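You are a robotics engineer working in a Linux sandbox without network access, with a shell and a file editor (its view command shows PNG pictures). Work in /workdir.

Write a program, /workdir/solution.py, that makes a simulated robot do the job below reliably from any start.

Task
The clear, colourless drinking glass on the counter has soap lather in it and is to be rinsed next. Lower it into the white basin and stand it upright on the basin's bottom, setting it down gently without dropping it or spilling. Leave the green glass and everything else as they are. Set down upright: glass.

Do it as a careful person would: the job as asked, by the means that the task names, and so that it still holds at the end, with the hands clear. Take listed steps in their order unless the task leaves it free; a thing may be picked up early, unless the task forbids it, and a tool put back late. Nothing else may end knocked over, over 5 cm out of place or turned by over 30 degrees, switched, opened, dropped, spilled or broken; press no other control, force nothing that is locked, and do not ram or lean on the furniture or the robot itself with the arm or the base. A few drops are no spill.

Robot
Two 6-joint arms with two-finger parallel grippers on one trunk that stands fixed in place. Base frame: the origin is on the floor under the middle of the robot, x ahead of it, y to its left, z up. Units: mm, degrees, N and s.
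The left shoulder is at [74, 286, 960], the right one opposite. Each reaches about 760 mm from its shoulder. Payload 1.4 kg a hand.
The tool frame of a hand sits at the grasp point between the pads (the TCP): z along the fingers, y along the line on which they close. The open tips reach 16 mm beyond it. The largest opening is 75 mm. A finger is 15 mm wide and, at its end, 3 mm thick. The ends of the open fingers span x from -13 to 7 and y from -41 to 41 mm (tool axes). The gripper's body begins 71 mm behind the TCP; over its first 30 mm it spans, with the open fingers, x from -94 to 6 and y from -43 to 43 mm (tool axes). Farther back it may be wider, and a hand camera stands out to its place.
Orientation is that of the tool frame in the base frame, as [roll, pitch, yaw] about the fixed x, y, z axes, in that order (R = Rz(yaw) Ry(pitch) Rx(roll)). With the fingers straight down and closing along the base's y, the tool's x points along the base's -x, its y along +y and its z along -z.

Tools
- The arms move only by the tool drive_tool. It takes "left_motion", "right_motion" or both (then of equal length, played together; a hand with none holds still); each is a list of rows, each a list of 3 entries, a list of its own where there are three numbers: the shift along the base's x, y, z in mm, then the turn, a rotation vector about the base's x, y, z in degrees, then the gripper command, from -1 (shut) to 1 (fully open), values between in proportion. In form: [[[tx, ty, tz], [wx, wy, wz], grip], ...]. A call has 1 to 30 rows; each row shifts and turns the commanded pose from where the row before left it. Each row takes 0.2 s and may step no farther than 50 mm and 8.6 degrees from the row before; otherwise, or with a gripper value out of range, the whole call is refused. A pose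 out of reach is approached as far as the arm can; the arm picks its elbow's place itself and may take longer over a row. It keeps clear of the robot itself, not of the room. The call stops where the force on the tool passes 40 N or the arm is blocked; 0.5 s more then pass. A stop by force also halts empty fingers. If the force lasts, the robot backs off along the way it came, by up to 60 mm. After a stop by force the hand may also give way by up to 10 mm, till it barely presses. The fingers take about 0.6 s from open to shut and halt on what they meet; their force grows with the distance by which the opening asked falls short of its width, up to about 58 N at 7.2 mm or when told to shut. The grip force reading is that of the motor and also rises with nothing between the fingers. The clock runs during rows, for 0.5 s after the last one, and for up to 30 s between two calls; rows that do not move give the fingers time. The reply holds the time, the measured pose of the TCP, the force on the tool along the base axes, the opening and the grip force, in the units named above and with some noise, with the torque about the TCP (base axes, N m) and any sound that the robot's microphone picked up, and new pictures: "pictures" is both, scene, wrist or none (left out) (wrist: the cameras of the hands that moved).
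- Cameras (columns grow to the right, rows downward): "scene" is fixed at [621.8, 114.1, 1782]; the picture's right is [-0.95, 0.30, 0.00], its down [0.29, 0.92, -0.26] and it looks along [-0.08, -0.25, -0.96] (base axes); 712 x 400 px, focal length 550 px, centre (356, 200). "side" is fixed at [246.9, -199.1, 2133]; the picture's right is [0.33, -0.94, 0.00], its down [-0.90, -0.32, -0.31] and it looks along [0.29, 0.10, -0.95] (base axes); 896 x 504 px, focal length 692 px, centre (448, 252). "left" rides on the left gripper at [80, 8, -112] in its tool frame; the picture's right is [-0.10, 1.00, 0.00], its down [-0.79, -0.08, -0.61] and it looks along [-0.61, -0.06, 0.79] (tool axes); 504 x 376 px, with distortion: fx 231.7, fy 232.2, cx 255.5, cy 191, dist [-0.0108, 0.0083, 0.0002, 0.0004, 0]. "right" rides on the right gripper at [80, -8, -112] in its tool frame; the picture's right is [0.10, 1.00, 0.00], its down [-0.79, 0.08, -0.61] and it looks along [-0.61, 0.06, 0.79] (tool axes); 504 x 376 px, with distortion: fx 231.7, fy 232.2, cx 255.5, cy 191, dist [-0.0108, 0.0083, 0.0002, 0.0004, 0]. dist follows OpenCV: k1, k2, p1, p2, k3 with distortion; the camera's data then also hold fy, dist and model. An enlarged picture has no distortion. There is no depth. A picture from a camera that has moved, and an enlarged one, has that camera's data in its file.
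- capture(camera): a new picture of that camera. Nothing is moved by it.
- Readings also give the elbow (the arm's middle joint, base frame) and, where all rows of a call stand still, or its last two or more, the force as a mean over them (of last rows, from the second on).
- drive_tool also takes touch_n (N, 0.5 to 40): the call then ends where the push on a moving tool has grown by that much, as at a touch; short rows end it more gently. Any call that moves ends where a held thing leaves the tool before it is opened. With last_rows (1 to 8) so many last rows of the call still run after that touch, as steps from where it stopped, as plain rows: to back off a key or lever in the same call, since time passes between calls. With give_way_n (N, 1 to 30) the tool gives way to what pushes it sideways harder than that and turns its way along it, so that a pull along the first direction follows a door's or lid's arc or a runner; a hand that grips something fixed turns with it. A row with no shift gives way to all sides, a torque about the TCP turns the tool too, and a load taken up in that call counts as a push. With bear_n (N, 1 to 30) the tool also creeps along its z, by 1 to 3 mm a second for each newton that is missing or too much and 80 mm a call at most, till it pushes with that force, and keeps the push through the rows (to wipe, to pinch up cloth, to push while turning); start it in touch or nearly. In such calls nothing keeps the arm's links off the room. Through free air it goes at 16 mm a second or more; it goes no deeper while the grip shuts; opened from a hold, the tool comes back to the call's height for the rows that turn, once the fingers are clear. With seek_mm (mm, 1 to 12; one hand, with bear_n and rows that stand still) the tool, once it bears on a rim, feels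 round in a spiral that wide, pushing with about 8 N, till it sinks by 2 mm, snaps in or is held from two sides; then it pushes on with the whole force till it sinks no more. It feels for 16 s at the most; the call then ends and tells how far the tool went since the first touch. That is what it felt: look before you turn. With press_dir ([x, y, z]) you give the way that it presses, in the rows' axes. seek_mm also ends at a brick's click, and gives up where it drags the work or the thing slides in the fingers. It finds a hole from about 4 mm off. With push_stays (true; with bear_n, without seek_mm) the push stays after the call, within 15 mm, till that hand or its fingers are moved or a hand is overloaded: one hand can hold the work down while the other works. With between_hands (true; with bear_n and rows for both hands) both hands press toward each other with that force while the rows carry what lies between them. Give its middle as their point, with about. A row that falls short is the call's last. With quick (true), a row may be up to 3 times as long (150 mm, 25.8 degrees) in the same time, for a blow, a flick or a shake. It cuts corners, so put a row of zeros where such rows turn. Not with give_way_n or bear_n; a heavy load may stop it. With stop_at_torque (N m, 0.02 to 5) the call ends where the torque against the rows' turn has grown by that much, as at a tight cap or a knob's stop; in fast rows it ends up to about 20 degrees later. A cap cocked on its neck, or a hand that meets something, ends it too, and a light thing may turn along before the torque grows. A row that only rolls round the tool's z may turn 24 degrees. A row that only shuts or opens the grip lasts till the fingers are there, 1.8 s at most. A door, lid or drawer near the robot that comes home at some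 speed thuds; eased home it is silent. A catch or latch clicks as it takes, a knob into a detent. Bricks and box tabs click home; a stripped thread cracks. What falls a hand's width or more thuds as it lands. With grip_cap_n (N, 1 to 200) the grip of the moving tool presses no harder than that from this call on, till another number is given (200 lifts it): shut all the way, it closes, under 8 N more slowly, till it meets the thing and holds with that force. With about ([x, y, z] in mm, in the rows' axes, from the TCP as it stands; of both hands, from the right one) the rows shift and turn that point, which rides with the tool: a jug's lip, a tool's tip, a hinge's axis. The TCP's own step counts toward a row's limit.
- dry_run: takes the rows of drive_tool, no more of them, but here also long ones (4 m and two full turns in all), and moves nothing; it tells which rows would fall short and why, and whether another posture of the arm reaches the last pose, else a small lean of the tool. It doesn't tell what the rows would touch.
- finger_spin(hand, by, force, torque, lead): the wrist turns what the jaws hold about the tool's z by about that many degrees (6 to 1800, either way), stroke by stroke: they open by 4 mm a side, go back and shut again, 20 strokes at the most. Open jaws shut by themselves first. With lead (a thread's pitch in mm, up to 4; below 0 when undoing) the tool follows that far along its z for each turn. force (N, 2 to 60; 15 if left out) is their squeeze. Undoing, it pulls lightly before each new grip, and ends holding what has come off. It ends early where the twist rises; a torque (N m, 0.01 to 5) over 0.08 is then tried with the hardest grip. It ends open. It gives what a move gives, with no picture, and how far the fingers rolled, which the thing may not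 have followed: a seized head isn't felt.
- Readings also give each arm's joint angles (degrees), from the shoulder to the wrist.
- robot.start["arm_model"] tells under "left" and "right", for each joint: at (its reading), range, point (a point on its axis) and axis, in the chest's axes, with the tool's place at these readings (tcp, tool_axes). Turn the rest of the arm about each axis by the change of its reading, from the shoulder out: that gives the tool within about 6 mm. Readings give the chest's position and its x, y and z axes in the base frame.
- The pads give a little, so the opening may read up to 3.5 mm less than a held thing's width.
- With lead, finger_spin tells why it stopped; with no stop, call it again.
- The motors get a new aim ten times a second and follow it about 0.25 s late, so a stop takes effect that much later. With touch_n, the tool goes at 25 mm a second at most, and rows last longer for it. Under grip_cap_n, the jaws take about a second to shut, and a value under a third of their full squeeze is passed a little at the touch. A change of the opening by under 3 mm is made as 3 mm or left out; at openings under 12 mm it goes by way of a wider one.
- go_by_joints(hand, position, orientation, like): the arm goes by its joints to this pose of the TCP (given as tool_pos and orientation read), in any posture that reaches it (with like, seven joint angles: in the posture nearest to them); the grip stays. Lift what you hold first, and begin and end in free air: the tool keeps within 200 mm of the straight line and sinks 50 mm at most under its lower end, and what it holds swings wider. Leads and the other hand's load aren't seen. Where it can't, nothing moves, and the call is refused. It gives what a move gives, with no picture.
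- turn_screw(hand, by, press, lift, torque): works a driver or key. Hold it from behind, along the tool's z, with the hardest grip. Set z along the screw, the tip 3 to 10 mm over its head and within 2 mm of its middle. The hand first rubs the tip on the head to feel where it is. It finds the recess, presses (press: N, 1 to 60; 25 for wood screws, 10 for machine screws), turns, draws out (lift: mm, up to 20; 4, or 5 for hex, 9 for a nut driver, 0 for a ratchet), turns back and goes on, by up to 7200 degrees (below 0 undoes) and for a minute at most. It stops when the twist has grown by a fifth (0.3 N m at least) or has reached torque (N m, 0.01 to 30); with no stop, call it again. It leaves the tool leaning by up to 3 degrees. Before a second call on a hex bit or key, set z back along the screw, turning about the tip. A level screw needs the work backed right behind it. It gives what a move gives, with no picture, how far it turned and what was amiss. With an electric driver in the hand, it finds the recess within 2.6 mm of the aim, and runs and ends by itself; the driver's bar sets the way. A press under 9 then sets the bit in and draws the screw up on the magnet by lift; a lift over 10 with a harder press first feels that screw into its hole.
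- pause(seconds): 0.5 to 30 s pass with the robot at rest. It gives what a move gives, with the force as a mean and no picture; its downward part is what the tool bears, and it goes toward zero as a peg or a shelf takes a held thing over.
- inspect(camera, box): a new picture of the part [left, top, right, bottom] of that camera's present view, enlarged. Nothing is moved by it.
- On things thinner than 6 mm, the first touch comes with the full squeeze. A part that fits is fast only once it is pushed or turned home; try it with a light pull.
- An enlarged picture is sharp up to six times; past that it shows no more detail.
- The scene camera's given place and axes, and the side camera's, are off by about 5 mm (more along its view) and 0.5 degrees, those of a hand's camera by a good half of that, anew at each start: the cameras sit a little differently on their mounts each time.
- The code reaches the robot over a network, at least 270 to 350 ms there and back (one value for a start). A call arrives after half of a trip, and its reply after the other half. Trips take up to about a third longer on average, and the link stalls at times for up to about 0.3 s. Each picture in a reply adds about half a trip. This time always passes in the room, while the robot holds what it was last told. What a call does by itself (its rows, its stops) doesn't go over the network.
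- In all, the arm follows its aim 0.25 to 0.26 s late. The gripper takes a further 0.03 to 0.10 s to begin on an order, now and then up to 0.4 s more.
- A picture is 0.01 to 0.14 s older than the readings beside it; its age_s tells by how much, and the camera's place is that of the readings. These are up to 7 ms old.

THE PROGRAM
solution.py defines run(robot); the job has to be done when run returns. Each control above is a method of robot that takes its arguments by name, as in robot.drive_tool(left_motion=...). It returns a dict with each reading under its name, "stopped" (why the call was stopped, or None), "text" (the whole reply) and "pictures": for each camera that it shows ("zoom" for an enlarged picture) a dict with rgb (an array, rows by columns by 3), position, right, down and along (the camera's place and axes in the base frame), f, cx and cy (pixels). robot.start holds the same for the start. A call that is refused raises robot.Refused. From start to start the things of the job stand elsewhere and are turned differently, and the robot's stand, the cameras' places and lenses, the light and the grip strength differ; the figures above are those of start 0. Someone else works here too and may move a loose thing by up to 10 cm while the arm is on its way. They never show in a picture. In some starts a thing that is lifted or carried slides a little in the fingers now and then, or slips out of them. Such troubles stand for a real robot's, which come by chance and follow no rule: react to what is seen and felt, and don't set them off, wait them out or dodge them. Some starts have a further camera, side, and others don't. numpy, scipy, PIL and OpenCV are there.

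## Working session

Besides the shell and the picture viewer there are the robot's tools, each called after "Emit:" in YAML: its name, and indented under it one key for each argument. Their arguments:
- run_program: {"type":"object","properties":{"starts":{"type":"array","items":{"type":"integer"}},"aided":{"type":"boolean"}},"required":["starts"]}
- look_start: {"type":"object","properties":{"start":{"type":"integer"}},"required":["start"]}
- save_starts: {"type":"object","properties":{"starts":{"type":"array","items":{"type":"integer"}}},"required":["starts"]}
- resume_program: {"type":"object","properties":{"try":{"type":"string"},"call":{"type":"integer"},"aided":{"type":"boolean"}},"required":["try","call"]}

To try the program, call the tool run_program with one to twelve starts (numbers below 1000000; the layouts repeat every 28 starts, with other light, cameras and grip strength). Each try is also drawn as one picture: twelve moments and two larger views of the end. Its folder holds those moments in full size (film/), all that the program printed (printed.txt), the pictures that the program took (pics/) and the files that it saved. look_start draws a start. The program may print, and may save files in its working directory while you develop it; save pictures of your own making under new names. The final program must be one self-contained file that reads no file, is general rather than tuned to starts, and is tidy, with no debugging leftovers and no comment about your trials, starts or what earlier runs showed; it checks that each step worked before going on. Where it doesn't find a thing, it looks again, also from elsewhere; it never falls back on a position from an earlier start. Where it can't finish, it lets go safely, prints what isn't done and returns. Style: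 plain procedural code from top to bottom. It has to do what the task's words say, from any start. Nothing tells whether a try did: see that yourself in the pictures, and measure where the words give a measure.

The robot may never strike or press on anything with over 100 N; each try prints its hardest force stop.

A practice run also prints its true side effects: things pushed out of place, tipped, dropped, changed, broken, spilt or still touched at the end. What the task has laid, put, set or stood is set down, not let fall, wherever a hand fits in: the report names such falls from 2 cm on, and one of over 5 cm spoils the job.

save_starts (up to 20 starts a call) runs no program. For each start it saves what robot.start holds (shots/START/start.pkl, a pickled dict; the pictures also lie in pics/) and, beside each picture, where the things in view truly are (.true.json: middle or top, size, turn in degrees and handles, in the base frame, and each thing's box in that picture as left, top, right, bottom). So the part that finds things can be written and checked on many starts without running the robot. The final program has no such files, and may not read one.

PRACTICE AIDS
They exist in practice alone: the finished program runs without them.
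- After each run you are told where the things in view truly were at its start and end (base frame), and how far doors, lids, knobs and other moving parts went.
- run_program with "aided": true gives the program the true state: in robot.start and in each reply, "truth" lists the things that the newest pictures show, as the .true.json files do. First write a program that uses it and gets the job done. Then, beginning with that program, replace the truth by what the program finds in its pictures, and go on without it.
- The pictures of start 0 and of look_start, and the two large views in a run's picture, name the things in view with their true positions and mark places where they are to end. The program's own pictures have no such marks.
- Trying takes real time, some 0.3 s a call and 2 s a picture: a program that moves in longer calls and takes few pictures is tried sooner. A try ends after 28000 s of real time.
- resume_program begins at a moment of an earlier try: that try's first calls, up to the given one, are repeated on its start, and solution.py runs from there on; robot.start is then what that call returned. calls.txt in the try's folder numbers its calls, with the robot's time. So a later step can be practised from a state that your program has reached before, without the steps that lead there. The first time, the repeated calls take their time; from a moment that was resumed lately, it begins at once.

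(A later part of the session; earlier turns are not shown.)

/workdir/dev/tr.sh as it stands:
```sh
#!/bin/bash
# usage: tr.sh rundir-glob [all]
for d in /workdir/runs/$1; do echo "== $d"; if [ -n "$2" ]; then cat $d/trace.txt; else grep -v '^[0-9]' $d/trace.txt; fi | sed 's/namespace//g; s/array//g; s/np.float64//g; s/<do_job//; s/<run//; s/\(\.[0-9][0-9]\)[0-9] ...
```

Emit:
run_program:
  starts: [127,130,111,114,100,101,102,103,104,105,106,107]

```text
start 127: the program ran to its end; ended at 144 s after 60 calls; force stops 0; side effects: none; picture: runs/014_start127/film.png
truly, at the start (base frame, mm): glass middle [695.0, -380.0, 862.0], turned -160.0 degrees; basin middle [717.0, 103.0, 719.0], turned -90.0 degrees; microfibre cloth middle [584.0, -227.0, 827.0], its own corners [[517.0, -148.0, 821.0], [515.0, -161.0, 823.0], [511.0, -159.0, 827.0], [522.0, -151.0, 831.0]], 27% lying open; notice card middle [527.0, -420.0, 820.0], turned -90.0 degrees; glass middle [736.0, -191.0, 857.0], turned -80.0 degrees
truly, at the end (base frame, mm): glass middle [720.0, 145.0, 719.0], turned -125.0 degrees; basin middle [717.0, 103.0, 719.0], turned -90.0 degrees; notice card middle [527.0, -420.0, 820.0], turned -90.0 degrees; microfibre cloth middle [584.0, -227.0, 827.0], its own corners [[517.0, -148.0, 821.0], [515.0, -161.0, 823.0], [511.0, -159.0, 827.0], [522.0, -151.0, 831.0]], 27% lying open
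truly, parts that move: drain stopper turns from 0 (shut) to 90 (open) degrees: 90 at the start, 90 to 90 on the way, 90 at the end; socket lid turns from 0 (shut) to 100 (open) degrees: -0 at the start, -0 to -0 on the way, -0 at the end; foam soap pump slides from 0 (shut) to 15 (open) mm: -0 at the start, -0 to -0 on the way, -0 at the end; tap lever turns from 0 (shut) to 25 (open) degrees: -0 at the start, -0 to -0 on the way, -0 at the end; temperature lever turns from -45 (shut) to 45 (open) degrees: -3 at the start, -3 to -3 on the way, -3 at the end; left cupboard door turns from 0 (shut) to 90 (open) degrees: 0 at the start, 0 to 0 on the way, 0 at the end
The clear glass stands upright in the basin.

start 130: the program ran to its end; ended at 184 s after 73 calls; force stops 0; side effects: none; picture: runs/014_start130/film.png
truly, at the start (base frame, mm): glass middle [721.0, -340.0, 862.0], turned -149.0 degrees; basin middle [717.0, 103.0, 719.0], turned -90.0 degrees; notice card middle [527.0, -420.0, 820.0], turned -90.0 degrees; microfibre cloth middle [584.0, -227.0, 827.0], its own corners [[517.0, -148.0, 821.0], [515.0, -161.0, 823.0], [511.0, -159.0, 827.0], [522.0, -151.0, 831.0]], 27% lying open; glass middle [736.0, -168.0, 857.0], turned -80.0 degrees
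truly, at the end (base frame, mm): glass middle [715.0, 174.0, 720.0], turned -114.0 degrees; basin middle [717.0, 103.0, 719.0], turned -90.0 degrees; notice card middle [527.0, -420.0, 820.0], turned -90.0 degrees; microfibre cloth middle [584.0, -227.0, 827.0], its own corners [[517.0, -148.0, 821.0], [515.0, -161.0, 823.0], [511.0, -159.0, 827.0], [522.0, -151.0, 831.0]], 27% lying open
truly, parts that move: drain stopper turns from 0 (shut) to 90 (open) degrees: 90 at the start, 90 to 90 on the way, 90 at the end; tap lever turns from 0 (shut) to 25 (open) degrees: -0 at the start, -0 to -0 on the way, -0 at the end; socket lid turns from 0 (shut) to 100 (open) degrees: -0 at the start, -0 to -0 on the way, -0 at the end; foam soap pump slides from 0 (shut) to 15 (open) mm: -0 at the start, -0 to -0 on the way, -0 at the end; temperature lever turns from -45 (shut) to 45 (open) degrees: -3 at the start, -3 to -3 on the way, -3 at the end; left cupboard door turns from 0 (shut) to 90 (open) degrees: 0 at the start, 0 to 0 on the way, 0 at the end; dish soap pump slides from 0 (shut) to 15 (open) mm: -0 at the start, -0 to -0 on the way, -0 at the end; brown hair clip wing turns from 0 (shut) to 50 (open) degrees: -0 at the start, -0 to -0 on the way, -0 at the end
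Not done: the clear glass does not stand in the basin, because the clear glass is not seen standing on the counter or in the basin.

start 111: the program ran to its end; ended at 142 s after 60 calls; force stops 0; side effects: none; picture: runs/014_start111/film.png
truly, at the start (base frame, mm): glass middle [629.0, -428.0, 862.0], turned -116.0 degrees; basin middle [667.0, 54.0, 719.0], turned -90.0 degrees; microfibre cloth middle [534.0, -277.0, 827.0], its own corners [[467.0, -198.0, 821.0], [465.0, -211.0, 823.0], [461.0, -209.0, 827.0], [472.0, -201.0, 831.0]], 27% lying open; notice card middle [477.0, -470.0, 820.0], turned -90.0 degrees; glass middle [686.0, -241.0, 857.0], turned -80.0 degrees
truly, at the end (base frame, mm): glass middle [667.0, 98.0, 719.0], turned -70.0 degrees; basin middle [667.0, 54.0, 719.0], turned -90.0 degrees; microfibre cloth middle [534.0, -277.0, 827.0], its own corners [[467.0, -198.0, 821.0], [465.0, -211.0, 823.0], [461.0, -209.0, 827.0], [472.0, -201.0, 831.0]], 27% lying open; notice card middle [477.0, -470.0, 820.0], turned -90.0 degrees; white lid middle [585.0, 595.0, 1030.0], turned -60.0 degrees; water bottle middle [585.0, 595.0, 926.0], turned -60.0 degrees; glass middle [686.0, -241.0, 857.0], turned -80.0 degrees
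truly, parts that move: drain stopper turns from 0 (shut) to 90 (open) degrees: 90 at the start, 90 to 90 on the way, 90 at the end; tap lever turns from 0 (shut) to 25 (open) degrees: -0 at the start, -0 to -0 on the way, -0 at the end; temperature lever turns from -45 (shut) to 45 (open) degrees: -3 at the start, -3 to -3 on the way, -3 at the end; socket lid turns from 0 (shut) to 100 (open) degrees: -0 at the start, -0 to -0 on the way, -0 at the end; foam soap pump slides from 0 (shut) to 15 (open) mm: -0 at the start, -0 to -0 on the way, -0 at the end; left cupboard door turns from 0 (shut) to 90 (open) degrees: 0 at the start, 0 to 0 on the way, 0 at the end
The clear glass stands upright in the basin.

start 114: the program ran to its end; ended at 143 s after 61 calls; force stops 0; side effects: none; picture: runs/014_start114/film.png
truly, at the start (base frame, mm): glass middle [581.0, -448.0, 862.0], turned -79.0 degrees; basin middle [667.0, 53.0, 719.0], turned -90.0 degrees; microfibre cloth middle [534.0, -277.0, 827.0], its own corners [[467.0, -198.0, 821.0], [465.0, -211.0, 823.0], [461.0, -209.0, 827.0], [472.0, -201.0, 831.0]], 27% lying open; notice card middle [477.0, -470.0, 820.0], turned -90.0 degrees; glass middle [686.0, -241.0, 857.0], turned -80.0 degrees
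truly, at the end (base frame, mm): glass middle [681.0, 110.0, 720.0], turned -43.0 degrees; basin middle [667.0, 53.0, 719.0], turned -90.0 degrees; microfibre cloth middle [534.0, -277.0, 827.0], its own corners [[467.0, -198.0, 821.0], [465.0, -211.0, 823.0], [461.0, -209.0, 827.0], [472.0, -201.0, 831.0]], 27% lying open; notice card middle [477.0, -470.0, 820.0], turned -90.0 degrees
truly, parts that move: drain stopper turns from 0 (shut) to 90 (open) degrees: 90 at the start, 90 to 90 on the way, 90 at the end; tap lever turns from 0 (shut) to 25 (open) degrees: -0 at the start, -0 to -0 on the way, -0 at the end; socket lid turns from 0 (shut) to 100 (open) degrees: -0 at the start, -0 to -0 on the way, -0 at the end; foam soap pump slides from 0 (shut) to 15 (open) mm: -0 at the start, -0 to -0 on the way, -0 at the end; temperature lever turns from -45 (shut) to 45 (open) degrees: -3 at the start, -3 to -3 on the way, -3 at the end
The clear glass stands upright in the basin.

start 100: the program ran to its end; ended at 141 s after 60 calls; force stops 0; side effects: none; picture: runs/014_start100/film.png
truly, at the start (base frame, mm): glass middle [690.0, -360.0, 862.0], turned -87.0 degrees; basin middle [667.0, 103.0, 719.0], turned -90.0 degrees; microfibre cloth middle [534.0, -227.0, 827.0], its own corners [[467.0, -148.0, 821.0], [465.0, -161.0, 823.0], [461.0, -159.0, 827.0], [472.0, -151.0, 831.0]], 27% lying open; notice card middle [477.0, -420.0, 820.0], turned -90.0 degrees; glass middle [686.0, -170.0, 857.0], turned -80.0 degrees
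truly, at the end (base frame, mm): glass middle [671.0, 153.0, 719.0], turned -44.0 degrees; basin middle [667.0, 103.0, 719.0], turned -90.0 degrees; notice card middle [477.0, -420.0, 820.0], turned -90.0 degrees; microfibre cloth middle [534.0, -227.0, 827.0], its own corners [[467.0, -148.0, 821.0], [465.0, -161.0, 823.0], [461.0, -159.0, 827.0], [472.0, -151.0, 831.0]], 27% lying open
truly, parts that move: drain stopper turns from 0 (shut) to 90 (open) degrees: 90 at the start, 90 to 90 on the way, 90 at the end; tap lever turns from 0 (shut) to 25 (open) degrees: -0 at the start, -0 to -0 on the way, -0 at the end; temperature lever turns from -45 (shut) to 45 (open) degrees: -3 at the start, -3 to -3 on the way, -3 at the end; socket lid turns from 0 (shut) to 100 (open) degrees: -0 at the start, -0 to -0 on the way, -0 at the end; foam soap pump slides from 0 (shut) to 15 (open) mm: -0 at the start, -0 to -0 on the way, -0 at the end; left cupboard door turns from 0 (shut) to 90 (open) degrees: 0 at the start, 0 to 0 on the way, 0 at the end
The clear glass stands upright in the basin.

start 101: the program ran to its end; ended at 147 s after 61 calls; force stops 0; side effects: none; picture: runs/014_start101/film.png
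truly, at the start (base frame, mm): glass middle [596.0, -391.0, 862.0], turned -92.0 degrees; basin middle [667.0, 103.0, 719.0], turned -90.0 degrees; microfibre cloth middle [534.0, -227.0, 827.0], its own corners [[467.0, -148.0, 821.0], [465.0, -161.0, 823.0], [461.0, -159.0, 827.0], [472.0, -151.0, 831.0]], 27% lying open; notice card middle [477.0, -420.0, 820.0], turned -90.0 degrees; glass middle [686.0, -170.0, 857.0], turned -80.0 degrees
truly, at the end (base frame, mm): glass middle [677.0, 151.0, 720.0], turned -71.0 degrees; basin middle [667.0, 103.0, 719.0], turned -90.0 degrees; notice card middle [477.0, -420.0, 820.0], turned -90.0 degrees; microfibre cloth middle [534.0, -227.0, 827.0], its own corners [[467.0, -148.0, 821.0], [465.0, -161.0, 823.0], [461.0, -159.0, 827.0], [472.0, -151.0, 831.0]], 27% lying open
truly, parts that move: drain stopper turns from 0 (shut) to 90 (open) degrees: 90 at the start, 90 to 90 on the way, 90 at the end; tap lever turns from 0 (shut) to 25 (open) degrees: -0 at the start, -0 to -0 on the way, -0 at the end; temperature lever turns from -45 (shut) to 45 (open) degrees: -3 at the start, -3 to -3 on the way, -3 at the end; socket lid turns from 0 (shut) to 100 (open) degrees: -0 at the start, -0 to -0 on the way, -0 at the end; foam soap pump slides from 0 (shut) to 15 (open) mm: -0 at the start, -0 to -0 on the way, -0 at the end
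The clear glass stands upright in the basin.

start 102: the program ran to its end; ended at 278 s after 124 calls; force stops 0; side effects: none; picture: runs/014_start102/film.png
truly, at the start (base frame, mm): glass middle [721.0, -340.0, 862.0], turned -149.0 degrees; basin middle [717.0, 103.0, 719.0], turned -90.0 degrees; microfibre cloth middle [584.0, -227.0, 827.0], its own corners [[517.0, -148.0, 821.0], [515.0, -161.0, 823.0], [511.0, -159.0, 827.0], [522.0, -151.0, 831.0]], 27% lying open; notice card middle [527.0, -420.0, 820.0], turned -90.0 degrees
truly, at the end (base frame, mm): glass middle [727.0, 173.0, 721.0], turned -136.0 degrees; basin middle [717.0, 103.0, 719.0], turned -90.0 degrees; notice card middle [527.0, -420.0, 820.0], turned -90.0 degrees; microfibre cloth middle [584.0, -227.0, 827.0], its own corners [[517.0, -148.0, 821.0], [515.0, -161.0, 823.0], [511.0, -159.0, 827.0], [522.0, -151.0, 831.0]], 27% lying open
truly, parts that move: drain stopper turns from 0 (shut) to 90 (open) degrees: 90 at the start, 90 to 90 on the way, 90 at the end; socket lid turns from 0 (shut) to 100 (open) degrees: -0 at the start, -0 to -0 on the way, -0 at the end; foam soap pump slides from 0 (shut) to 15 (open) mm: -0 at the start, -0 to -0 on the way, -0 at the end; tap lever turns from 0 (shut) to 25 (open) degrees: -0 at the start, -0 to -0 on the way, -0 at the end; temperature lever turns from -45 (shut) to 45 (open) degrees: -3 at the start, -3 to -3 on the way, -3 at the end; dish soap pump slides from 0 (shut) to 15 (open) mm: -0 at the start, -0 to -0 on the way, -0 at the end; brown hair clip wing turns from 0 (shut) to 50 (open) degrees: -0 at the start, -0 to -0 on the way, -0 at the end
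Looking again: the glass did not come to rest where it should.
Not done: the clear glass does not stand in the basin, because the clear glass is not seen standing on the counter or in the basin.

start 103: the program ran to its end; ended at 144 s after 62 calls; force stops 0; side effects: none; picture: runs/014_start103/film.png
truly, at the start (base frame, mm): glass middle [668.0, -396.0, 862.0], turned 62.0 degrees; basin middle [667.0, 103.0, 719.0], turned -90.0 degrees; microfibre cloth middle [534.0, -227.0, 827.0], its own corners [[467.0, -148.0, 821.0], [465.0, -161.0, 823.0], [461.0, -159.0, 827.0], [472.0, -151.0, 831.0]], 27% lying open; notice card middle [477.0, -420.0, 820.0], turned -90.0 degrees; glass middle [686.0, -168.0, 857.0], turned -80.0 degrees
truly, at the end (base frame, mm): glass middle [675.0, 150.0, 720.0], turned 102.0 degrees; basin middle [667.0, 103.0, 719.0], turned -90.0 degrees; notice card middle [477.0, -420.0, 820.0], turned -90.0 degrees; microfibre cloth middle [534.0, -227.0, 827.0], its own corners [[467.0, -148.0, 821.0], [465.0, -161.0, 823.0], [461.0, -159.0, 827.0], [472.0, -151.0, 831.0]], 27% lying open
truly, parts that move: drain stopper turns from 0 (shut) to 90 (open) degrees: 90 at the start, 90 to 90 on the way, 90 at the end; tap lever turns from 0 (shut) to 25 (open) degrees: -0 at the start, -0 to -0 on the way, -0 at the end; temperature lever turns from -45 (shut) to 45 (open) degrees: -3 at the start, -3 to -3 on the way, -3 at the end; socket lid turns from 0 (shut) to 100 (open) degrees: -0 at the start, -0 to -0 on the way, -0 at the end; foam soap pump slides from 0 (shut) to 15 (open) mm: -0 at the start, -0 to -0 on the way, -0 at the end; left cupboard door turns from 0 (shut) to 90 (open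) degrees: 0 at the start, 0 to 0 on the way, 0 at the end
The clear glass stands upright in the basin.

start 104: the program ran to its end; ended at 142 s after 59 calls; force stops 0; side effects: none; picture: runs/014_start104/film.png
truly, at the start (base frame, mm): glass middle [602.0, -389.0, 862.0], turned 101.0 degrees; basin middle [667.0, 103.0, 719.0], turned -90.0 degrees; microfibre cloth middle [534.0, -227.0, 827.0], its own corners [[467.0, -148.0, 821.0], [465.0, -161.0, 823.0], [461.0, -159.0, 827.0], [472.0, -151.0, 831.0]], 27% lying open; notice card middle [477.0, -420.0, 820.0], turned -90.0 degrees; glass middle [686.0, -191.0, 857.0], turned -80.0 degrees
truly, at the end (base frame, mm): glass middle [679.0, 152.0, 720.0], turned 144.0 degrees; basin middle [667.0, 103.0, 719.0], turned -90.0 degrees; notice card middle [477.0, -420.0, 820.0], turned -90.0 degrees; microfibre cloth middle [534.0, -227.0, 827.0], its own corners [[467.0, -148.0, 821.0], [465.0, -161.0, 823.0], [461.0, -159.0, 827.0], [472.0, -151.0, 831.0]], 27% lying open
truly, parts that move: drain stopper turns from 0 (shut) to 90 (open) degrees: 90 at the start, 90 to 90 on the way, 90 at the end; tap lever turns from 0 (shut) to 25 (open) degrees: -0 at the start, -0 to -0 on the way, -0 at the end; temperature lever turns from -45 (shut) to 45 (open) degrees: -3 at the start, -3 to -3 on the way, -3 at the end; socket lid turns from 0 (shut) to 100 (open) degrees: -0 at the start, -0 to -0 on the way, -0 at the end; foam soap pump slides from 0 (shut) to 15 (open) mm: -0 at the start, -0 to -0 on the way, -0 at the end; left cupboard door turns from 0 (shut) to 90 (open) degrees: 0 at the start, 0 to 0 on the way, 0 at the end
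The clear glass stands upright in the basin.

start 105: the program ran to its end; ended at 138 s after 59 calls; force stops 0; side effects: none; picture: runs/014_start105/film.png
truly, at the start (base frame, mm): glass middle [570.0, -394.0, 862.0], turned -111.0 degrees; basin middle [667.0, 103.0, 719.0], turned -90.0 degrees; microfibre cloth middle [534.0, -227.0, 827.0], its own corners [[467.0, -148.0, 821.0], [465.0, -161.0, 823.0], [461.0, -159.0, 827.0], [472.0, -151.0, 831.0]], 27% lying open; notice card middle [477.0, -420.0, 820.0], turned -90.0 degrees; glass middle [686.0, -191.0, 857.0], turned -80.0 degrees
truly, at the end (base frame, mm): glass middle [681.0, 161.0, 720.0], turned -62.0 degrees; basin middle [667.0, 103.0, 719.0], turned -90.0 degrees; notice card middle [477.0, -420.0, 820.0], turned -90.0 degrees; microfibre cloth middle [534.0, -227.0, 827.0], its own corners [[467.0, -148.0, 821.0], [465.0, -161.0, 823.0], [461.0, -159.0, 827.0], [472.0, -151.0, 831.0]], 27% lying open
truly, parts that move: drain stopper turns from 0 (shut) to 90 (open) degrees: 90 at the start, 90 to 90 on the way, 90 at the end; tap lever turns from 0 (shut) to 25 (open) degrees: -0 at the start, -0 to -0 on the way, -0 at the end; temperature lever turns from -45 (shut) to 45 (open) degrees: -3 at the start, -3 to -3 on the way, -3 at the end; socket lid turns from 0 (shut) to 100 (open) degrees: -0 at the start, -0 to -0 on the way, -0 at the end; foam soap pump slides from 0 (shut) to 15 (open) mm: -0 at the start, -0 to -0 on the way, -0 at the end
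The clear glass stands upright in the basin.

start 106: the program ran to its end; ended at 164 s after 74 calls; force stops 0; side effects: none; picture: runs/014_start106/film.png
truly, at the start (base frame, mm): glass middle [676.0, -369.0, 862.0], turned -90.0 degrees; basin middle [667.0, 103.0, 719.0], turned -90.0 degrees; microfibre cloth middle [534.0, -227.0, 827.0], its own corners [[467.0, -148.0, 821.0], [465.0, -161.0, 823.0], [461.0, -159.0, 827.0], [472.0, -151.0, 831.0]], 27% lying open; notice card middle [477.0, -420.0, 820.0], turned -90.0 degrees; glass middle [686.0, -191.0, 857.0], turned -80.0 degrees
truly, at the end (base frame, mm): glass middle [676.0, 159.0, 720.0], turned -41.0 degrees; basin middle [667.0, 103.0, 719.0], turned -90.0 degrees; notice card middle [477.0, -420.0, 820.0], turned -90.0 degrees; microfibre cloth middle [534.0, -227.0, 827.0], its own corners [[467.0, -148.0, 821.0], [465.0, -161.0, 823.0], [461.0, -159.0, 827.0], [472.0, -151.0, 831.0]], 27% lying open
truly, parts that move: drain stopper turns from 0 (shut) to 90 (open) degrees: 90 at the start, 90 to 90 on the way, 90 at the end; tap lever turns from 0 (shut) to 25 (open) degrees: -0 at the start, -0 to -0 on the way, -0 at the end; temperature lever turns from -45 (shut) to 45 (open) degrees: -3 at the start, -3 to -3 on the way, -3 at the end; socket lid turns from 0 (shut) to 100 (open) degrees: -0 at the start, -0 to -0 on the way, -0 at the end; foam soap pump slides from 0 (shut) to 15 (open) mm: -0 at the start, -0 to -0 on the way, -0 at the end; left cupboard door turns from 0 (shut) to 90 (open) degrees: 0 at the start, 0 to 0 on the way, 0 at the end
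The clear glass stands upright in the basin.

start 107: the program ran to its end; ended at 137 s after 56 calls; force stops 0; side effects: none; picture: runs/014_start107/film.png
truly, at the start (base frame, mm): glass middle [692.0, -347.0, 862.0], turned -5.0 degrees; basin middle [667.0, 103.0, 719.0], turned -90.0 degrees; microfibre cloth middle [534.0, -227.0, 827.0], its own corners [[467.0, -148.0, 821.0], [465.0, -161.0, 823.0], [461.0, -159.0, 827.0], [472.0, -151.0, 831.0]], 27% lying open; notice card middle [477.0, -420.0, 820.0], turned -90.0 degrees; glass middle [686.0, -167.0, 857.0], turned -80.0 degrees
truly, at the end (base frame, mm): glass middle [672.0, 152.0, 719.0], turned 33.0 degrees; basin middle [667.0, 103.0, 719.0], turned -90.0 degrees; notice card middle [477.0, -420.0, 820.0], turned -90.0 degrees; microfibre cloth middle [534.0, -227.0, 827.0], its own corners [[467.0, -148.0, 821.0], [465.0, -161.0, 823.0], [461.0, -159.0, 827.0], [472.0, -151.0, 831.0]], 27% lying open
truly, parts that move: drain stopper turns from 0 (shut) to 90 (open) degrees: 90 at the start, 90 to 90 on the way, 90 at the end; tap lever turns from 0 (shut) to 25 (open) degrees: -0 at the start, -0 to -0 on the way, -0 at the end; temperature lever turns from -45 (shut) to 45 (open) degrees: -3 at the start, -3 to -3 on the way, -3 at the end; socket lid turns from 0 (shut) to 100 (open) degrees: -0 at the start, -0 to -0 on the way, -0 at the end; foam soap pump slides from 0 (shut) to 15 (open) mm: -0 at the start, -0 to -0 on the way, -0 at the end
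The clear glass stands upright in the basin.
```

```bash
cd /workdir && dev/tr.sh '014_start102' all | cut -c1-150; dev/tr.sh '014_start130' all | sed -n '55,100p' | cut -c1-150
```

```text
== /workdir/runs/014_start102
1 t4 l set_opening<measure_basin<find_basin 6 [265.7 60.7 990.5] Fz 0.0 w 0.0 el 82.5 [] 
2 t6 l move<travel<measure_basin 8 [456.6 100.5 998.3] Fz -1.8 w 0.0 el 57.6 [] 
3 capture left []
fits [(([5. , 6.2]), ([-6.4, -1.1, 3.8]), 0.71), (([12.5, 6.3]), ([-6.5, -2.9, 4. ]), 0.73), (([ 9.5, 12. ]), ([-4.2, -2.6, 4. ]), 0.7), (([ 4.3, 12.5
basin [715. 100. 0.3] [728.4 114.1 0.3] 0.73
plan 10 60 (heading=(-59.7), slope=60, side=-1) 26.88
4 inspect side []
rings [(1, ([ 720.9, -344.1, 903.6]), ([-0.1, 0. ]), 0)] [100]
5 inspect scene []
green [ 737.4 -156.8 900.6] 0.70
6 t24 l move<travel<step_aside 10 [ 267.4 301. 1001.3] Fz 1.0 w 0.0 el 102.5 [] 
pinch right (heading=(-3.81), slope=54, side=1)
7 t26 r set_opening<close_in<take_glass 5 [ 312.2 -240.8 1022.8] Fz 0.3 w 44.0 el 87.1 [] 
8 t29 r move<travel<close_in 12 [ 636. -336.9 995.8] Fz -4.8 w 44.0 el 47.3 [] 
9 capture right []
rings [(0.74, ([ 719.4, -340.7, 898.4]), ([ 0.5, -1.9]), 0)] [74 73 73 73 59 58 57 54 53 39]
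see right want [ 720.9 -344.1 903.6] got [ 720.3 -343.8 899.3]
pinch right (heading=(-3.79), slope=54, side=1)
10 t35 r move<settle<close_in 8 [ 723.7 -308.5 936. ] Fz -0.3 w 44.0 el 39.7 [] 
11 t37 r move<settle<take_glass 4 [ 724.3 -308.7 916.4] Fz 0.6 w 44.0 el 44.6 [] 
12 t39 r move<settle<take_glass 6 [ 724.1 -308.4 887.3] Fz 0.9 w 44.0 el 49.0 [] 
13 t42 r set_opening<take_glass<relay 9 [ 725.1 -310.9 887.1] Fz 2.5 w 9.0 el 49.2 [] 
route [([ 720.3, -343.8, 899.3]), ([ 521.7, -130. , 899.3]), ([520. , 188. , 899.3])] 40.0
14 t44 r move<settle<carry 5 [ 719.6 -310.3 910. ] Fz -4.7 w 8.8 el 42.3 [] 
15 t46 r move<settle<carry 3 [ 723.9 -310.7 924. ] Fz -1.2 w 8.8 el 41.6 [] 
16 t50 r move<carry<carry_to_front 16 [509.4 -99.6 923.1] Fz -2.5 w 8.8 el 111.3 [] 
17 t54 r move<carry<carry_to_front 17 [495.9 211.8 925.9] Fz -2.4 w 8.6 el 32.7 [] 
18 t55 r move<settle<carry 2 [496.9 212.6 931.3] Fz -1.0 w 8.6 el 29.8 [] 
19 t57 r move<carry<set_down 5 [497.4 211.2 905.6] Fz -0.5 w 8.6 el 38.3 [] 
20 t59 r lower_to_rest<set_down<relay 3 [496.7 210.8 901.1] Fz -2.1 w 8.6 el 39.8 [] 
21 t60 r lower_to_rest<set_down<relay 3 [496.9 211.2 898.6] Fz -1.5 w 8.6 el 40.4 [] 
22 t62 r lower_to_rest<set_down<relay 3 [497.1 211.7 895.1] Fz -1.3 w 8.6 el 41.5 [] 
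23 t63 r lower_to_rest<set_down<relay 3 [498.2 212.6 892.1] Fz -0.7 w 8.6 el 42.9 [] 
24 t65 r lower_to_rest<set_down<relay 3 [498.9 212.8 892.2] Fz 0.3 w 8.6 el 44.4 [] 
25 t66 r lower_to_rest<set_down<relay 3 [499.4 213. 892.1] Fz 1.0 w 8.6 el 45.3 [] 
26 t68 r lower_to_rest<set_down<relay 3 [499.4 213.2 892. ] Fz 1.4 w 8.6 el 47.1 [] 
rest 4.89
27 t69 r let_go<set_down<relay 2 [499.9 212.7 891.3] Fz -0.3 w 8.6 el 47.6 [] 
28 t73 r set_opening<let_go<set_down 12 [500.8 212.8 894.8] Fz -0.2 w 43.7 el 46.9 [] 
29 t76 r move<let_go<set_down 8 [501.1 214.2 951.2] Fz -0.1 w 43.7 el 33.2 [] 
pinch left (heading=(-44.7), slope=60, side=-1)
30 t81 r move<travel<step_aside 21 [ 266.9 -301.3 999.2] Fz -0.5 w 43.7 el 103.9 [] 
pinch left (heading=(-44.7), slope=60, side=-1)
31 t83 l set_opening<close_in<take_glass 5 [ 265.7 301.8 1000.8] Fz 0.3 w 44.0 el 102.8 [] 
32 t87 l move<travel<close_in 17 [492.2 214.2 995.6] Fz -0.9 w 44.0 el 91.2 [] 
33 capture left []
rings [(1, ([521.4, 189.5, 895.1]), ([3.4, 2.3]), 0)] [99 99 99 99 99 88 53 50 44 44]
see left want [520. 188. 903.] got [527.4 193.4 896.2]
pinch left (heading=(-44.7), slope=60, side=-1)
34 t92 l move<settle<close_in 7 [503.3 164.1 927.2] Fz 2.1 w 44.0 el 118.5 [] 
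35 t94 l move<settle<take_glass 3 [502.2 165.5 912.1] Fz 0.8 w 44.0 el 120.8 [] 
36 t96 l move<settle<take_glass 6 [503.6 169.7 885.1] Fz 1.7 w 44.0 el 123.6 [] 
37 t97 l move<settle<take_glass 2 [504. 167.7 885.8] Fz -1.7 w 44.0 el 123.7 [] 
38 t100 l set_opening<take_glass<put_in_basin 9 [504.2 167.1 886.7] Fz 0.0 w 6.2 el 123.6 [] 
route [([527.4, 193.4, 896.2]), ([520. , 193.3, 896.2]), ([520. , 188. , 896.2])] 40.0
39 t102 l move<settle<carry 5 [499.8 168.7 922.6] Fz -5.0 w 6.2 el 119.1 [] 
40 t104 l move<carry<put_in_basin 8 [625.6 156.1 906.3] Fz -2.8 w 6.2 el 72.6 [] 
41 t107 l move<settle<carry 6 [698.2 155.4 853.5] Fz -2.1 w 6.1 el 20.5 [] 
42 t108 l move<settle<carry 3 [707.2 154.9 880.5] Fz -2.9 w 6.1 el 18.5 [] 
43 t111 l move<settle<carry 8 [706.9 155. 783.7] Fz 0.1 w 6.1 el 31.7 [] 
44 t112 l move<settle<carry 2 [709.4 156.1 786. ] Fz -2.0 w 6.1 el 29.3 [] 
45 t113 l move<settle<carry 2 [707.4 154.1 794.3] Fz -0.7 w 6.1 el 32.3 [] 
46 t115 l move<carry<set_down 5 [715.7 155.2 780.3] Fz -0.3 w 6.1 el 26.9 [] 
47 t117 l lower_to_rest<set_down<put_in_basin 3 [713.3 155.1 772.9] Fz -0.1 w 6.1 el 28.2 [] 
48 t118 l lower_to_rest<set_down<put_in_basin 3 [714.5 155.6 769. ] Fz 0.0 w 6.1 el 24.9 [] 
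49 t120 l lower_to_rest<set_down<put_in_basin 3 [714.9 155.6 758.2] Fz -1.5 w 6.1 el 21.8 [] 
50 t121 l lower_to_rest<set_down<put_in_basin 3 [713.4 156. 750.7] Fz -2.2 w 6.1 el 20.3 [] 
51 t123 l lower_to_rest<set_down<put_in_basin 3 [729.5 153.7 775.9] Fz 3.0 w 6.1 el 16.8 [] 
52 t124 l lower_to_rest<set_down<put_in_basin 3 [730.7 151.7 779.5] Fz 2.0 w 6.1 el 33.8 [] 
rest 32.79
Looking again: the glass did not come to rest where it should.
53 t126 l move<carry<put_back 4 [707.5 156.2 760.3] Fz -3.0 w 6.1 el 31.9 [] 
54 t128 l move<carry<put_back 4 [713.7 155. 809.8] Fz -3.0 w 6.1 el 30.1 [] 
55 t130 l move<carry<put_back 6 [711.6 153.6 897.7] Fz -1.1 w 6.1 el 22.4 [] 
56 t132 l move<carry<put_back 7 [640.6 154.6 932.7] Fz -2.2 w 6.2 el 71.8 [] 
57 t135 l move<carry<put_back 11 [499.8 166.3 917.2] Fz -3.7 w 6.1 el 118.6 [] 
58 t136 l move<settle<carry 3 [504.2 167. 930.4] Fz -3.1 w 6.1 el 117.7 [] 
59 t138 l move<carry<set_down 5 [503. 167.3 901.7] Fz 0.1 w 6.1 el 120.6 [] 
60 t140 l lower_to_rest<set_down<put_back 3 [503.5 167.2 897.1] Fz -1.1 w 6.1 el 121.0 [] 
61 t141 l lower_to_rest<set_down<put_back 3 [503.6 167.8 892.7] Fz 0.3 w 6.1 el 121.4 [] 
62 t143 l lower_to_rest<set_down<put_back 3 [502.2 167.2 887.7] Fz 0.2 w 6.1 el 122.2 [] 
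63 t144 l lower_to_rest<set_down<put_back 3 [506. 166.7 887.3] Fz 1.4 w 6.1 el 122.3 [] 
64 t146 l lower_to_rest<set_down<put_back 3 [507. 166.4 886.6] Fz 2.9 w 6.1 el 123.3 [] 
65 t147 l lower_to_rest<set_down<put_back 3 [507.4 166.1 886.4] Fz 3.8 w 6.1 el 124.1 [] 
rest -0.30
66 t148 l let_go<set_down<put_back 2 [507.5 166.1 886.6] Fz -1.9 w 6.1 el 123.9 [] 
67 t152 l set_opening<let_go<set_down 12 [508.7 166. 887.6] Fz -2.0 w 44.2 el 123.8 [] 
68 t154 l move<let_go<set_down 8 [510.7 164.9 950.1] Fz -1.7 w 44.2 el 117.6 [] 
69 t160 l move<travel<step_aside 22 [ 270.9 301.1 1000.4] Fz 0.0 w 44.2 el 100.8 [] 
70 capture scene []
71 capture side []
72 inspect side []
rings [(1, ([526.7, 187.9, 903.4]), ([ 0. , -0.5]), 0)] [100 17]
73 inspect scene []
green [ 737.2 -158.2 899.9] 0.72
pinch left (heading=(-44.7), slope=60, side=-1)
pinch left (heading=(-44.7), slope=60, side=-1)
74 t167 l set_opening<close_in<take_glass 3 [ 270.8 301.2 1000.3] Fz -0.5 w 44.2 el 100.8 [] 
75 t171 l move<travel<close_in 17 [ 497.6 214.6 1000.5] Fz -1.6 w 44.2 el 84.4 [] 
76 capture left []
rings [(0.99, ([535.6, 186.2, 896. ]), ([0.2, 0.1]), 0)] [99 99 99 99 80 58 53 53 52 40]
see left want [526.7 187.9 903.4] got [535.8 186.4 896.1]
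pinch left (heading=(-44.7), slope=60, side=-1)
77 t176 l move<settle<close_in 7 [508.8 159.1 929.3] Fz 1.9 w 44.2 el 116.8 [] 
78 t177 l move<settle<take_glass 3 [510.5 160.2 912.6] Fz 1.8 w 44.2 el 118.9 [] 
79 t179 l move<settle<take_glass 6 [510.1 159.4 887. ] Fz 1.6 w 44.2 el 121.4 [] 
80 t182 l set_opening<take_glass<put_in_basin 9 [511.5 160. 887.7] Fz 2.3 w 6.2 el 121.4 [] 
route [([535.8, 186.4, 896.1]), ([520. , 186.3, 896.1]), ([520. , 188. , 896.1])] 40.0
81 t184 l move<settle<carry 5 [507.9 160.6 924. ] Fz -4.3 w 6.1 el 117.0 [] 
82 t187 l move<carry<put_in_basin 8 [626.7 157.4 904.9] Fz -1.9 w 6.1 el 71.7 [] 
83 t189 l move<settle<carry 6 [699.5 156.9 854.8] Fz -2.6 w 6.1 el 16.6 [] 
84 t190 l move<settle<carry 3 [704.2 156.9 875.3] Fz -2.3 w 6.1 el 21.3 [] 
85 t192 l move<settle<carry 7 [701.8 156.6 775.3] Fz -1.5 w 6.1 el 32.7 [] 
86 t194 l move<settle<carry 3 [710.2 155.7 803. ] Fz -4.4 w 6.1 el 31.3 [] 
87 t195 l move<settle<carry 2 [710.8 154.6 802.4] Fz 0.5 w 6.1 el 30.5 [] 
88 t197 l move<settle<carry 2 [706.6 154.7 793.9] Fz 0.9 w 6.1 el 32.9 [] 
89 t198 l move<carry<set_down 5 [712.5 153.9 778.3] Fz 0.4 w 6.1 el 29.6 [] 
90 t200 l lower_to_rest<set_down<put_in_basin 3 [709.8 153.8 769. ] Fz 0.1 w 6.1 el 30.9 [] 
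91 t201 l lower_to_rest<set_down<put_in_basin 3 [710.7 153.5 760.9] Fz -0.9 w 6.1 el 26.6 [] 
92 t203 l lower_to_rest<set_down<put_in_basin 3 [711.3 153.8 754.1] Fz -0.2 w 6.1 el 24.0 [] 
93 t204 l lower_to_rest<set_down<put_in_basin 3 [713.7 153.4 751.8] Fz -1.2 w 6.1 el 22.5 [] 
94 t206 l lower_to_rest<set_down<put_in_basin 3 [715.2 153.6 750.8] Fz 0.3 w 6.1 el 24.7 [] 
95 t207 l lower_to_rest<set_down<put_in_basin 3 [715.1 153.5 750.1] Fz 2.9 w 6.1 el 27.4 [] 
96 t209 l lower_to_rest<set_down<put_in_basin 3 [715.2 153.5 750.3] Fz 2.2 w 6.1 el 30.0 [] 
rest 2.59
97 t210 l let_go<set_down<put_in_basin 2 [712.5 154.8 750.3] Fz 2.3 w 6.1 el 33.9 [] 
98 t214 l set_opening<let_go<set_down 12 [716.3 153.9 756.1] Fz -0.3 w 43.8 el 31.0 [] 
99 t216 l move<let_go<set_down 8 [719.6 153.1 815.1] Fz -1.6 w 43.8 el 29.3 [] 
100 t218 l move<put_in_basin 6 [704.3 155.6 866.3] Fz -2.4 w 43.8 el 17.0 [] 
101 t225 l move<travel<step_aside 26 [261.2 300.3 993.6] Fz -3.5 w 43.8 el 104.3 [] 
102 capture scene []
103 capture side []
104 inspect side []
rings [(0.95, ([ 730.7, -173. , 960.5]), ([0., 0.]), 0.14)] [94 24]
105 inspect scene []
green [ 737.2 -157.8 900.1] 0.74
106 inspect scene []
rings [(0.49, ([ 885.4, -479.8, 920.7]), ([ 0.6, -3.6]), 0)] [49]
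107 inspect scene []
rings [(0.36, ([ 936.1, -621. , 871.1]), ([-0. , -0.2]), 0)] [36 32 24]
108 inspect scene []
rings [(0.3, ([881.2, 54.1, 903.2]), ([-0. , -2.5]), 0)] [30 29 18]
109 t235 r move<travel<search_by_hand 12 [ 595.6 -334.7 1017.9] Fz -2.5 w 43.7 el 38.5 [] 
110 capture right []
rings [(0.46, ([ 844.5, -369. , 929.7]), ([-1.1, -0.7]), 0)] [46 40 39 39 38 38 35 35 34 34]
111 t240 r move<travel<search_by_hand 5 [ 581.9 -219. 1017.4] Fz -2.0 w 43.7 el 46.2 [] 
112 capture right []
rings [(0.56, ([ 758.2, -173.1, 871.6]), ([-1.6, 3.3]), 0.9)] [55 53 50 45 45 41 39 39 38 38]
113 t245 r move<travel<search_by_hand 6 [ 541.6 -345.4 1018.9] Fz 2.9 w 43.7 el 67.9 [] 
114 capture right []
rings [(0.44, ([ 669.5, -278.4, 933.4]), ([-5.5, -1. ]), 0)] [43 39 36 33 32 32 29 27 24 23]
115 t250 r move<travel<search_by_hand 6 [ 542.4 -201.1 1015.1] Fz -2.4 w 43.7 el 65.2 [] 
116 capture right []
rings [(0.35, ([ 673.1, -179.5, 916. ]), ([4.4, 5.7]), 0.71)] [35 34 33 31 27 27 27 27 26 26]
117 t256 r move<travel<search_by_hand 7 [ 488. -40.7 1017.3] Fz -1.3 w 43.7 el 61.0 [] 
118 capture right []
rings [(0.37, ([598.1, 38.2, 878.9]), ([6.8, 6.8]), 0)] [37 37 36 34 34 34 33 32 31 29]
119 t262 r move<travel<step_aside 13 [ 268.5 -300.4 999.9] Fz 1.1 w 43.7 el 103.8 [] 
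120 t266 l move<travel<search_by_hand 11 [ 484.3 175. 1017.5] Fz -1.2 w 43.8 el 77.2 [] 
121 capture left []
rings [(0.41, ([618.8, 179.2, 858.5]), ([6.7, 4.2]), 0)] [41 38 38 38 37 37 37 36 36 35]
122 t272 l move<travel<search_by_hand 9 [ 556.2 419.6 1020.1] Fz -3.2 w 43.8 el 48.2 [] 
123 capture left []
rings [(0.54, ([750.4, 540.7, 910.6]), ([-2.1, 6.5]), 0)] [54 53 44 42 39 39 36 35 29 27]
Not done: the clear glass does not stand in the basin, because the clear glass is not seen standing on the counter or in the basin.
124 t278 l move<travel<step_aside 11 [ 270.6 298.5 1002.9] Fz 1.6 w 43.8 el 100.8 [] 
route [([520. , 200.7, 895.5]), ([515.3, 200.7, 895.5]), ([515.3, 187.1, 895.5])] 40.0
38 t100 l move<settle<carry 5 [494.4 178.1 920. ] Fz -4.3 w 7.5 el 118.5 [] 
39 t102 l move<carry<put_in_basin 8 [621.7 156.5 902.5] Fz -2.4 w 7.5 el 71.1 [] 
40 t104 l move<settle<carry 6 [693.4 156. 839.8] Fz -3.1 w 7.5 el 23.9 [] 
41 t106 l move<settle<carry 3 [700.6 154.1 858.7] Fz -3.7 w 7.5 el 21.2 [] 
42 t108 l move<settle<carry 6 [707.3 153.3 792. ] Fz -0.2 w 7.5 el 24.1 [] 
43 t110 l move<carry<set_down 5 [699.2 153.9 752.7] Fz 0.9 w 7.5 el 29.6 [] 
44 t111 l lower_to_rest<set_down<put_in_basin 3 [699.6 154.8 750.6] Fz 1.8 w 7.5 el 28.8 [] 
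45 t113 l lower_to_rest<set_down<put_in_basin 3 [701.2 153. 748.1] Fz 0.8 w 7.5 el 28.4 [] 
46 t114 l lower_to_rest<set_down<put_in_basin 3 [701.2 153.4 746.5] Fz 2.0 w 7.5 el 30.7 [] 
47 t116 l lower_to_rest<set_down<put_in_basin 3 [701.7 153.5 746.3] Fz 2.5 w 7.5 el 32.2 [] 
48 t117 l lower_to_rest<set_down<put_in_basin 3 [703.5 152.9 745.8] Fz 2.0 w 7.5 el 33.0 [] 
rest 1.89
49 t118 l let_go<set_down<put_in_basin 2 [703.5 152.9 746. ] Fz -0.2 w 7.5 el 33.2 [] 
50 t122 l set_opening<let_go<set_down 12 [703.9 152.4 746.6] Fz -1.1 w 43.5 el 33.9 [] 
51 t124 l move<let_go<set_down 8 [707. 153.7 805.1] Fz -2.2 w 43.5 el 33.0 [] 
52 t126 l move<put_in_basin 6 [701.1 153.5 859.1] Fz -2.8 w 43.5 el 20.2 [] 
53 t133 l move<travel<step_aside 27 [264.3 301.8 997.2] Fz -2.0 w 43.5 el 103.1 [] 
54 capture scene []
55 capture side []
56 inspect scene []
rings [(0.71, ([ 736.1, -178.4, 961.6]), ([15.1, 11.9]), 0.03)] [70 26]
57 inspect side []
green [ 731.2 -160.5 896. ] 0.93
58 t142 r move<travel<search_by_hand 12 [ 592.8 -339.2 1015.6] Fz 1.1 w 44.2 el 45.5 [] 
59 capture right []
rings [(0.38, ([ 839.3, -310. , 906.7]), ([-8. , 5.6]), 0)] [37 36 36 36 35 35 34 32 31 31]
60 t147 r move<travel<search_by_hand 5 [ 590.2 -219.6 1018.4] Fz -1.6 w 44.2 el 43.0 [] 
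61 capture right []
rings [(0.41, ([ 762.3, -174. , 869.1]), ([-8.5, -3.3]), 0.95)] [41 40 38 37 37 36 36 33 33 32]
62 t152 r move<travel<search_by_hand 6 [ 534.2 -343. 1017. ] Fz 2.3 w 44.2 el 71.2 [] 
63 capture right []
rings [(0.41, ([ 665.1, -278.7, 932.1]), ([-2.5, 0.7]), 0)] [40 35 34 32 32 27 26 25 23 23]
64 t157 r move<travel<search_by_hand 6 [ 536.3 -204. 1016.3] Fz -4.5 w 44.2 el 67.6 [] 
65 capture right []
rings [(0.41, ([ 541.7, -184.2, 971.9]), ([ 21.4, -13.7]), 0.19)] [40 35 33 32 31 31 30 28 26 25]
66 t162 r move<travel<search_by_hand 7 [ 482.4 -40.8 1016. ] Fz -3.4 w 44.2 el 63.7 [] 
67 capture right []
rings [(0.88, ([711.5, 153.4, 756.3]), ([-1.2, -2.3]), 0)] [87 87 38 38 36 36 35 34 32 31]
68 t168 r move<travel<step_aside 13 [ 266.3 -300. 1002.5] Fz 1.5 w 44.2 el 103.8 [] 
69 t172 l move<travel<search_by_hand 11 [ 479.9 173. 1018.3] Fz -2.4 w 43.5 el 78.1 [] 
70 capture left []
rings [(0.42, ([605.2, 178.6, 865.7]), ([ 4.7, 10.6]), 0)] [41 39 39 38 38 37 37 35 34 34]
71 t178 l move<travel<search_by_hand 9 [ 554.1 415.9 1019.2] Fz -3.6 w 43.5 el 49.7 [] 
72 capture left []
rings [(0.48, ([677.8, 496.6, 943.1]), ([7.6, 2.5]), 0)] [48 48 42 38 35 35 34 33 32 25]
```

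```bash
cd /workdir && python3 dev/au.py '014*'; ls runs/014_start130/pics | grep png
```

```text
100 | R w7.4>7.4 | L w6.8>6.5 | cov 100 74 100 76 100 rest 5.20 -1.2 sl 48 42 b 0.76
101 | R w6.2>5.9 | L w4.9>4.9 | cov 100 91 72 100 85 100 rest 5.0 3.90 sl 42 42 b 0.77
102 | R w9.0>8.6 | L w6.2>6.1 | L w6.2>6.1 | cov 100 74 100 100 99 95 49 36 30 46 56 44 35 37 41 54 rest 4.89 32.7 -0.3 2.59 sl 54 60 60 b 0.73 Looking again: the glass did not come to rest where it should. Not done: the clear glass does not stand in the basin, because the clear glass is not seen standing on the counter or in the basin.
103 | R w6.5>6.2 | L w5.6>5.3 | cov 100 90 70 100 81 100 rest 6.90 -1.3 sl 45 42 b 0.76
104 | R w7.4>7.0 | L w5.5>5.5 | cov 100 86 69 99 77 100 rest 7.79 0.39 sl 42 42 b 0.77
105 | R w5.5>5.0 | L w5.9>5.7 | cov 100 97 72 93 76 100 rest 2.19 0.0 sl 42 42 b 0.78
106 | R w7.2>6.8 | L w7.2>7.2 | cov 100 75 67 100 81 100 rest -2.7 -0.6 sl 45 42 b 0.77
107 | R w7.8>7.5 | L w6.2>6.0 | cov 98 76 100 79 100 rest 6.5 0.39 sl 48 42 b 0.77
111 | R w6.1>6.1 | L w7.3>7.1 | cov 100 91 73 99 81 100 rest 2.5 -0.0 sl 42 42 b 0.70
114 | R w6.8>6.6 | L w6.6>6.6 | cov 97 96 74 98 75 100 rest 2.20 2.10 sl 42 45 b 0.75
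127 | R w7.1>7.1 | L w10.5>9.9 | cov 100 81 79 99 100 rest 5.5 1.09 sl 45 57 b 0.74
130 | R w7.1>7.1 | L w7.8>7.5 | cov 100 78 100 71 38 41 41 41 88 42 48 rest 5.19 1.89 sl 54 57 b 0.77 Not done: the clear glass does not stand in the basin, because the clear glass is not seen standing on the counter or in the basin.
000_left.png
000_right.png
000_scene.png
000_side.png
004_left.png
005_zoom.png
007_zoom.png
013_right.png
046_left.png
073_scene.png
074_side.png
075_zoom.png
076_zoom.png
079_right.png
081_right.png
084_right.png
086_right.png
089_right.png
093_left.png
095_left.png
```

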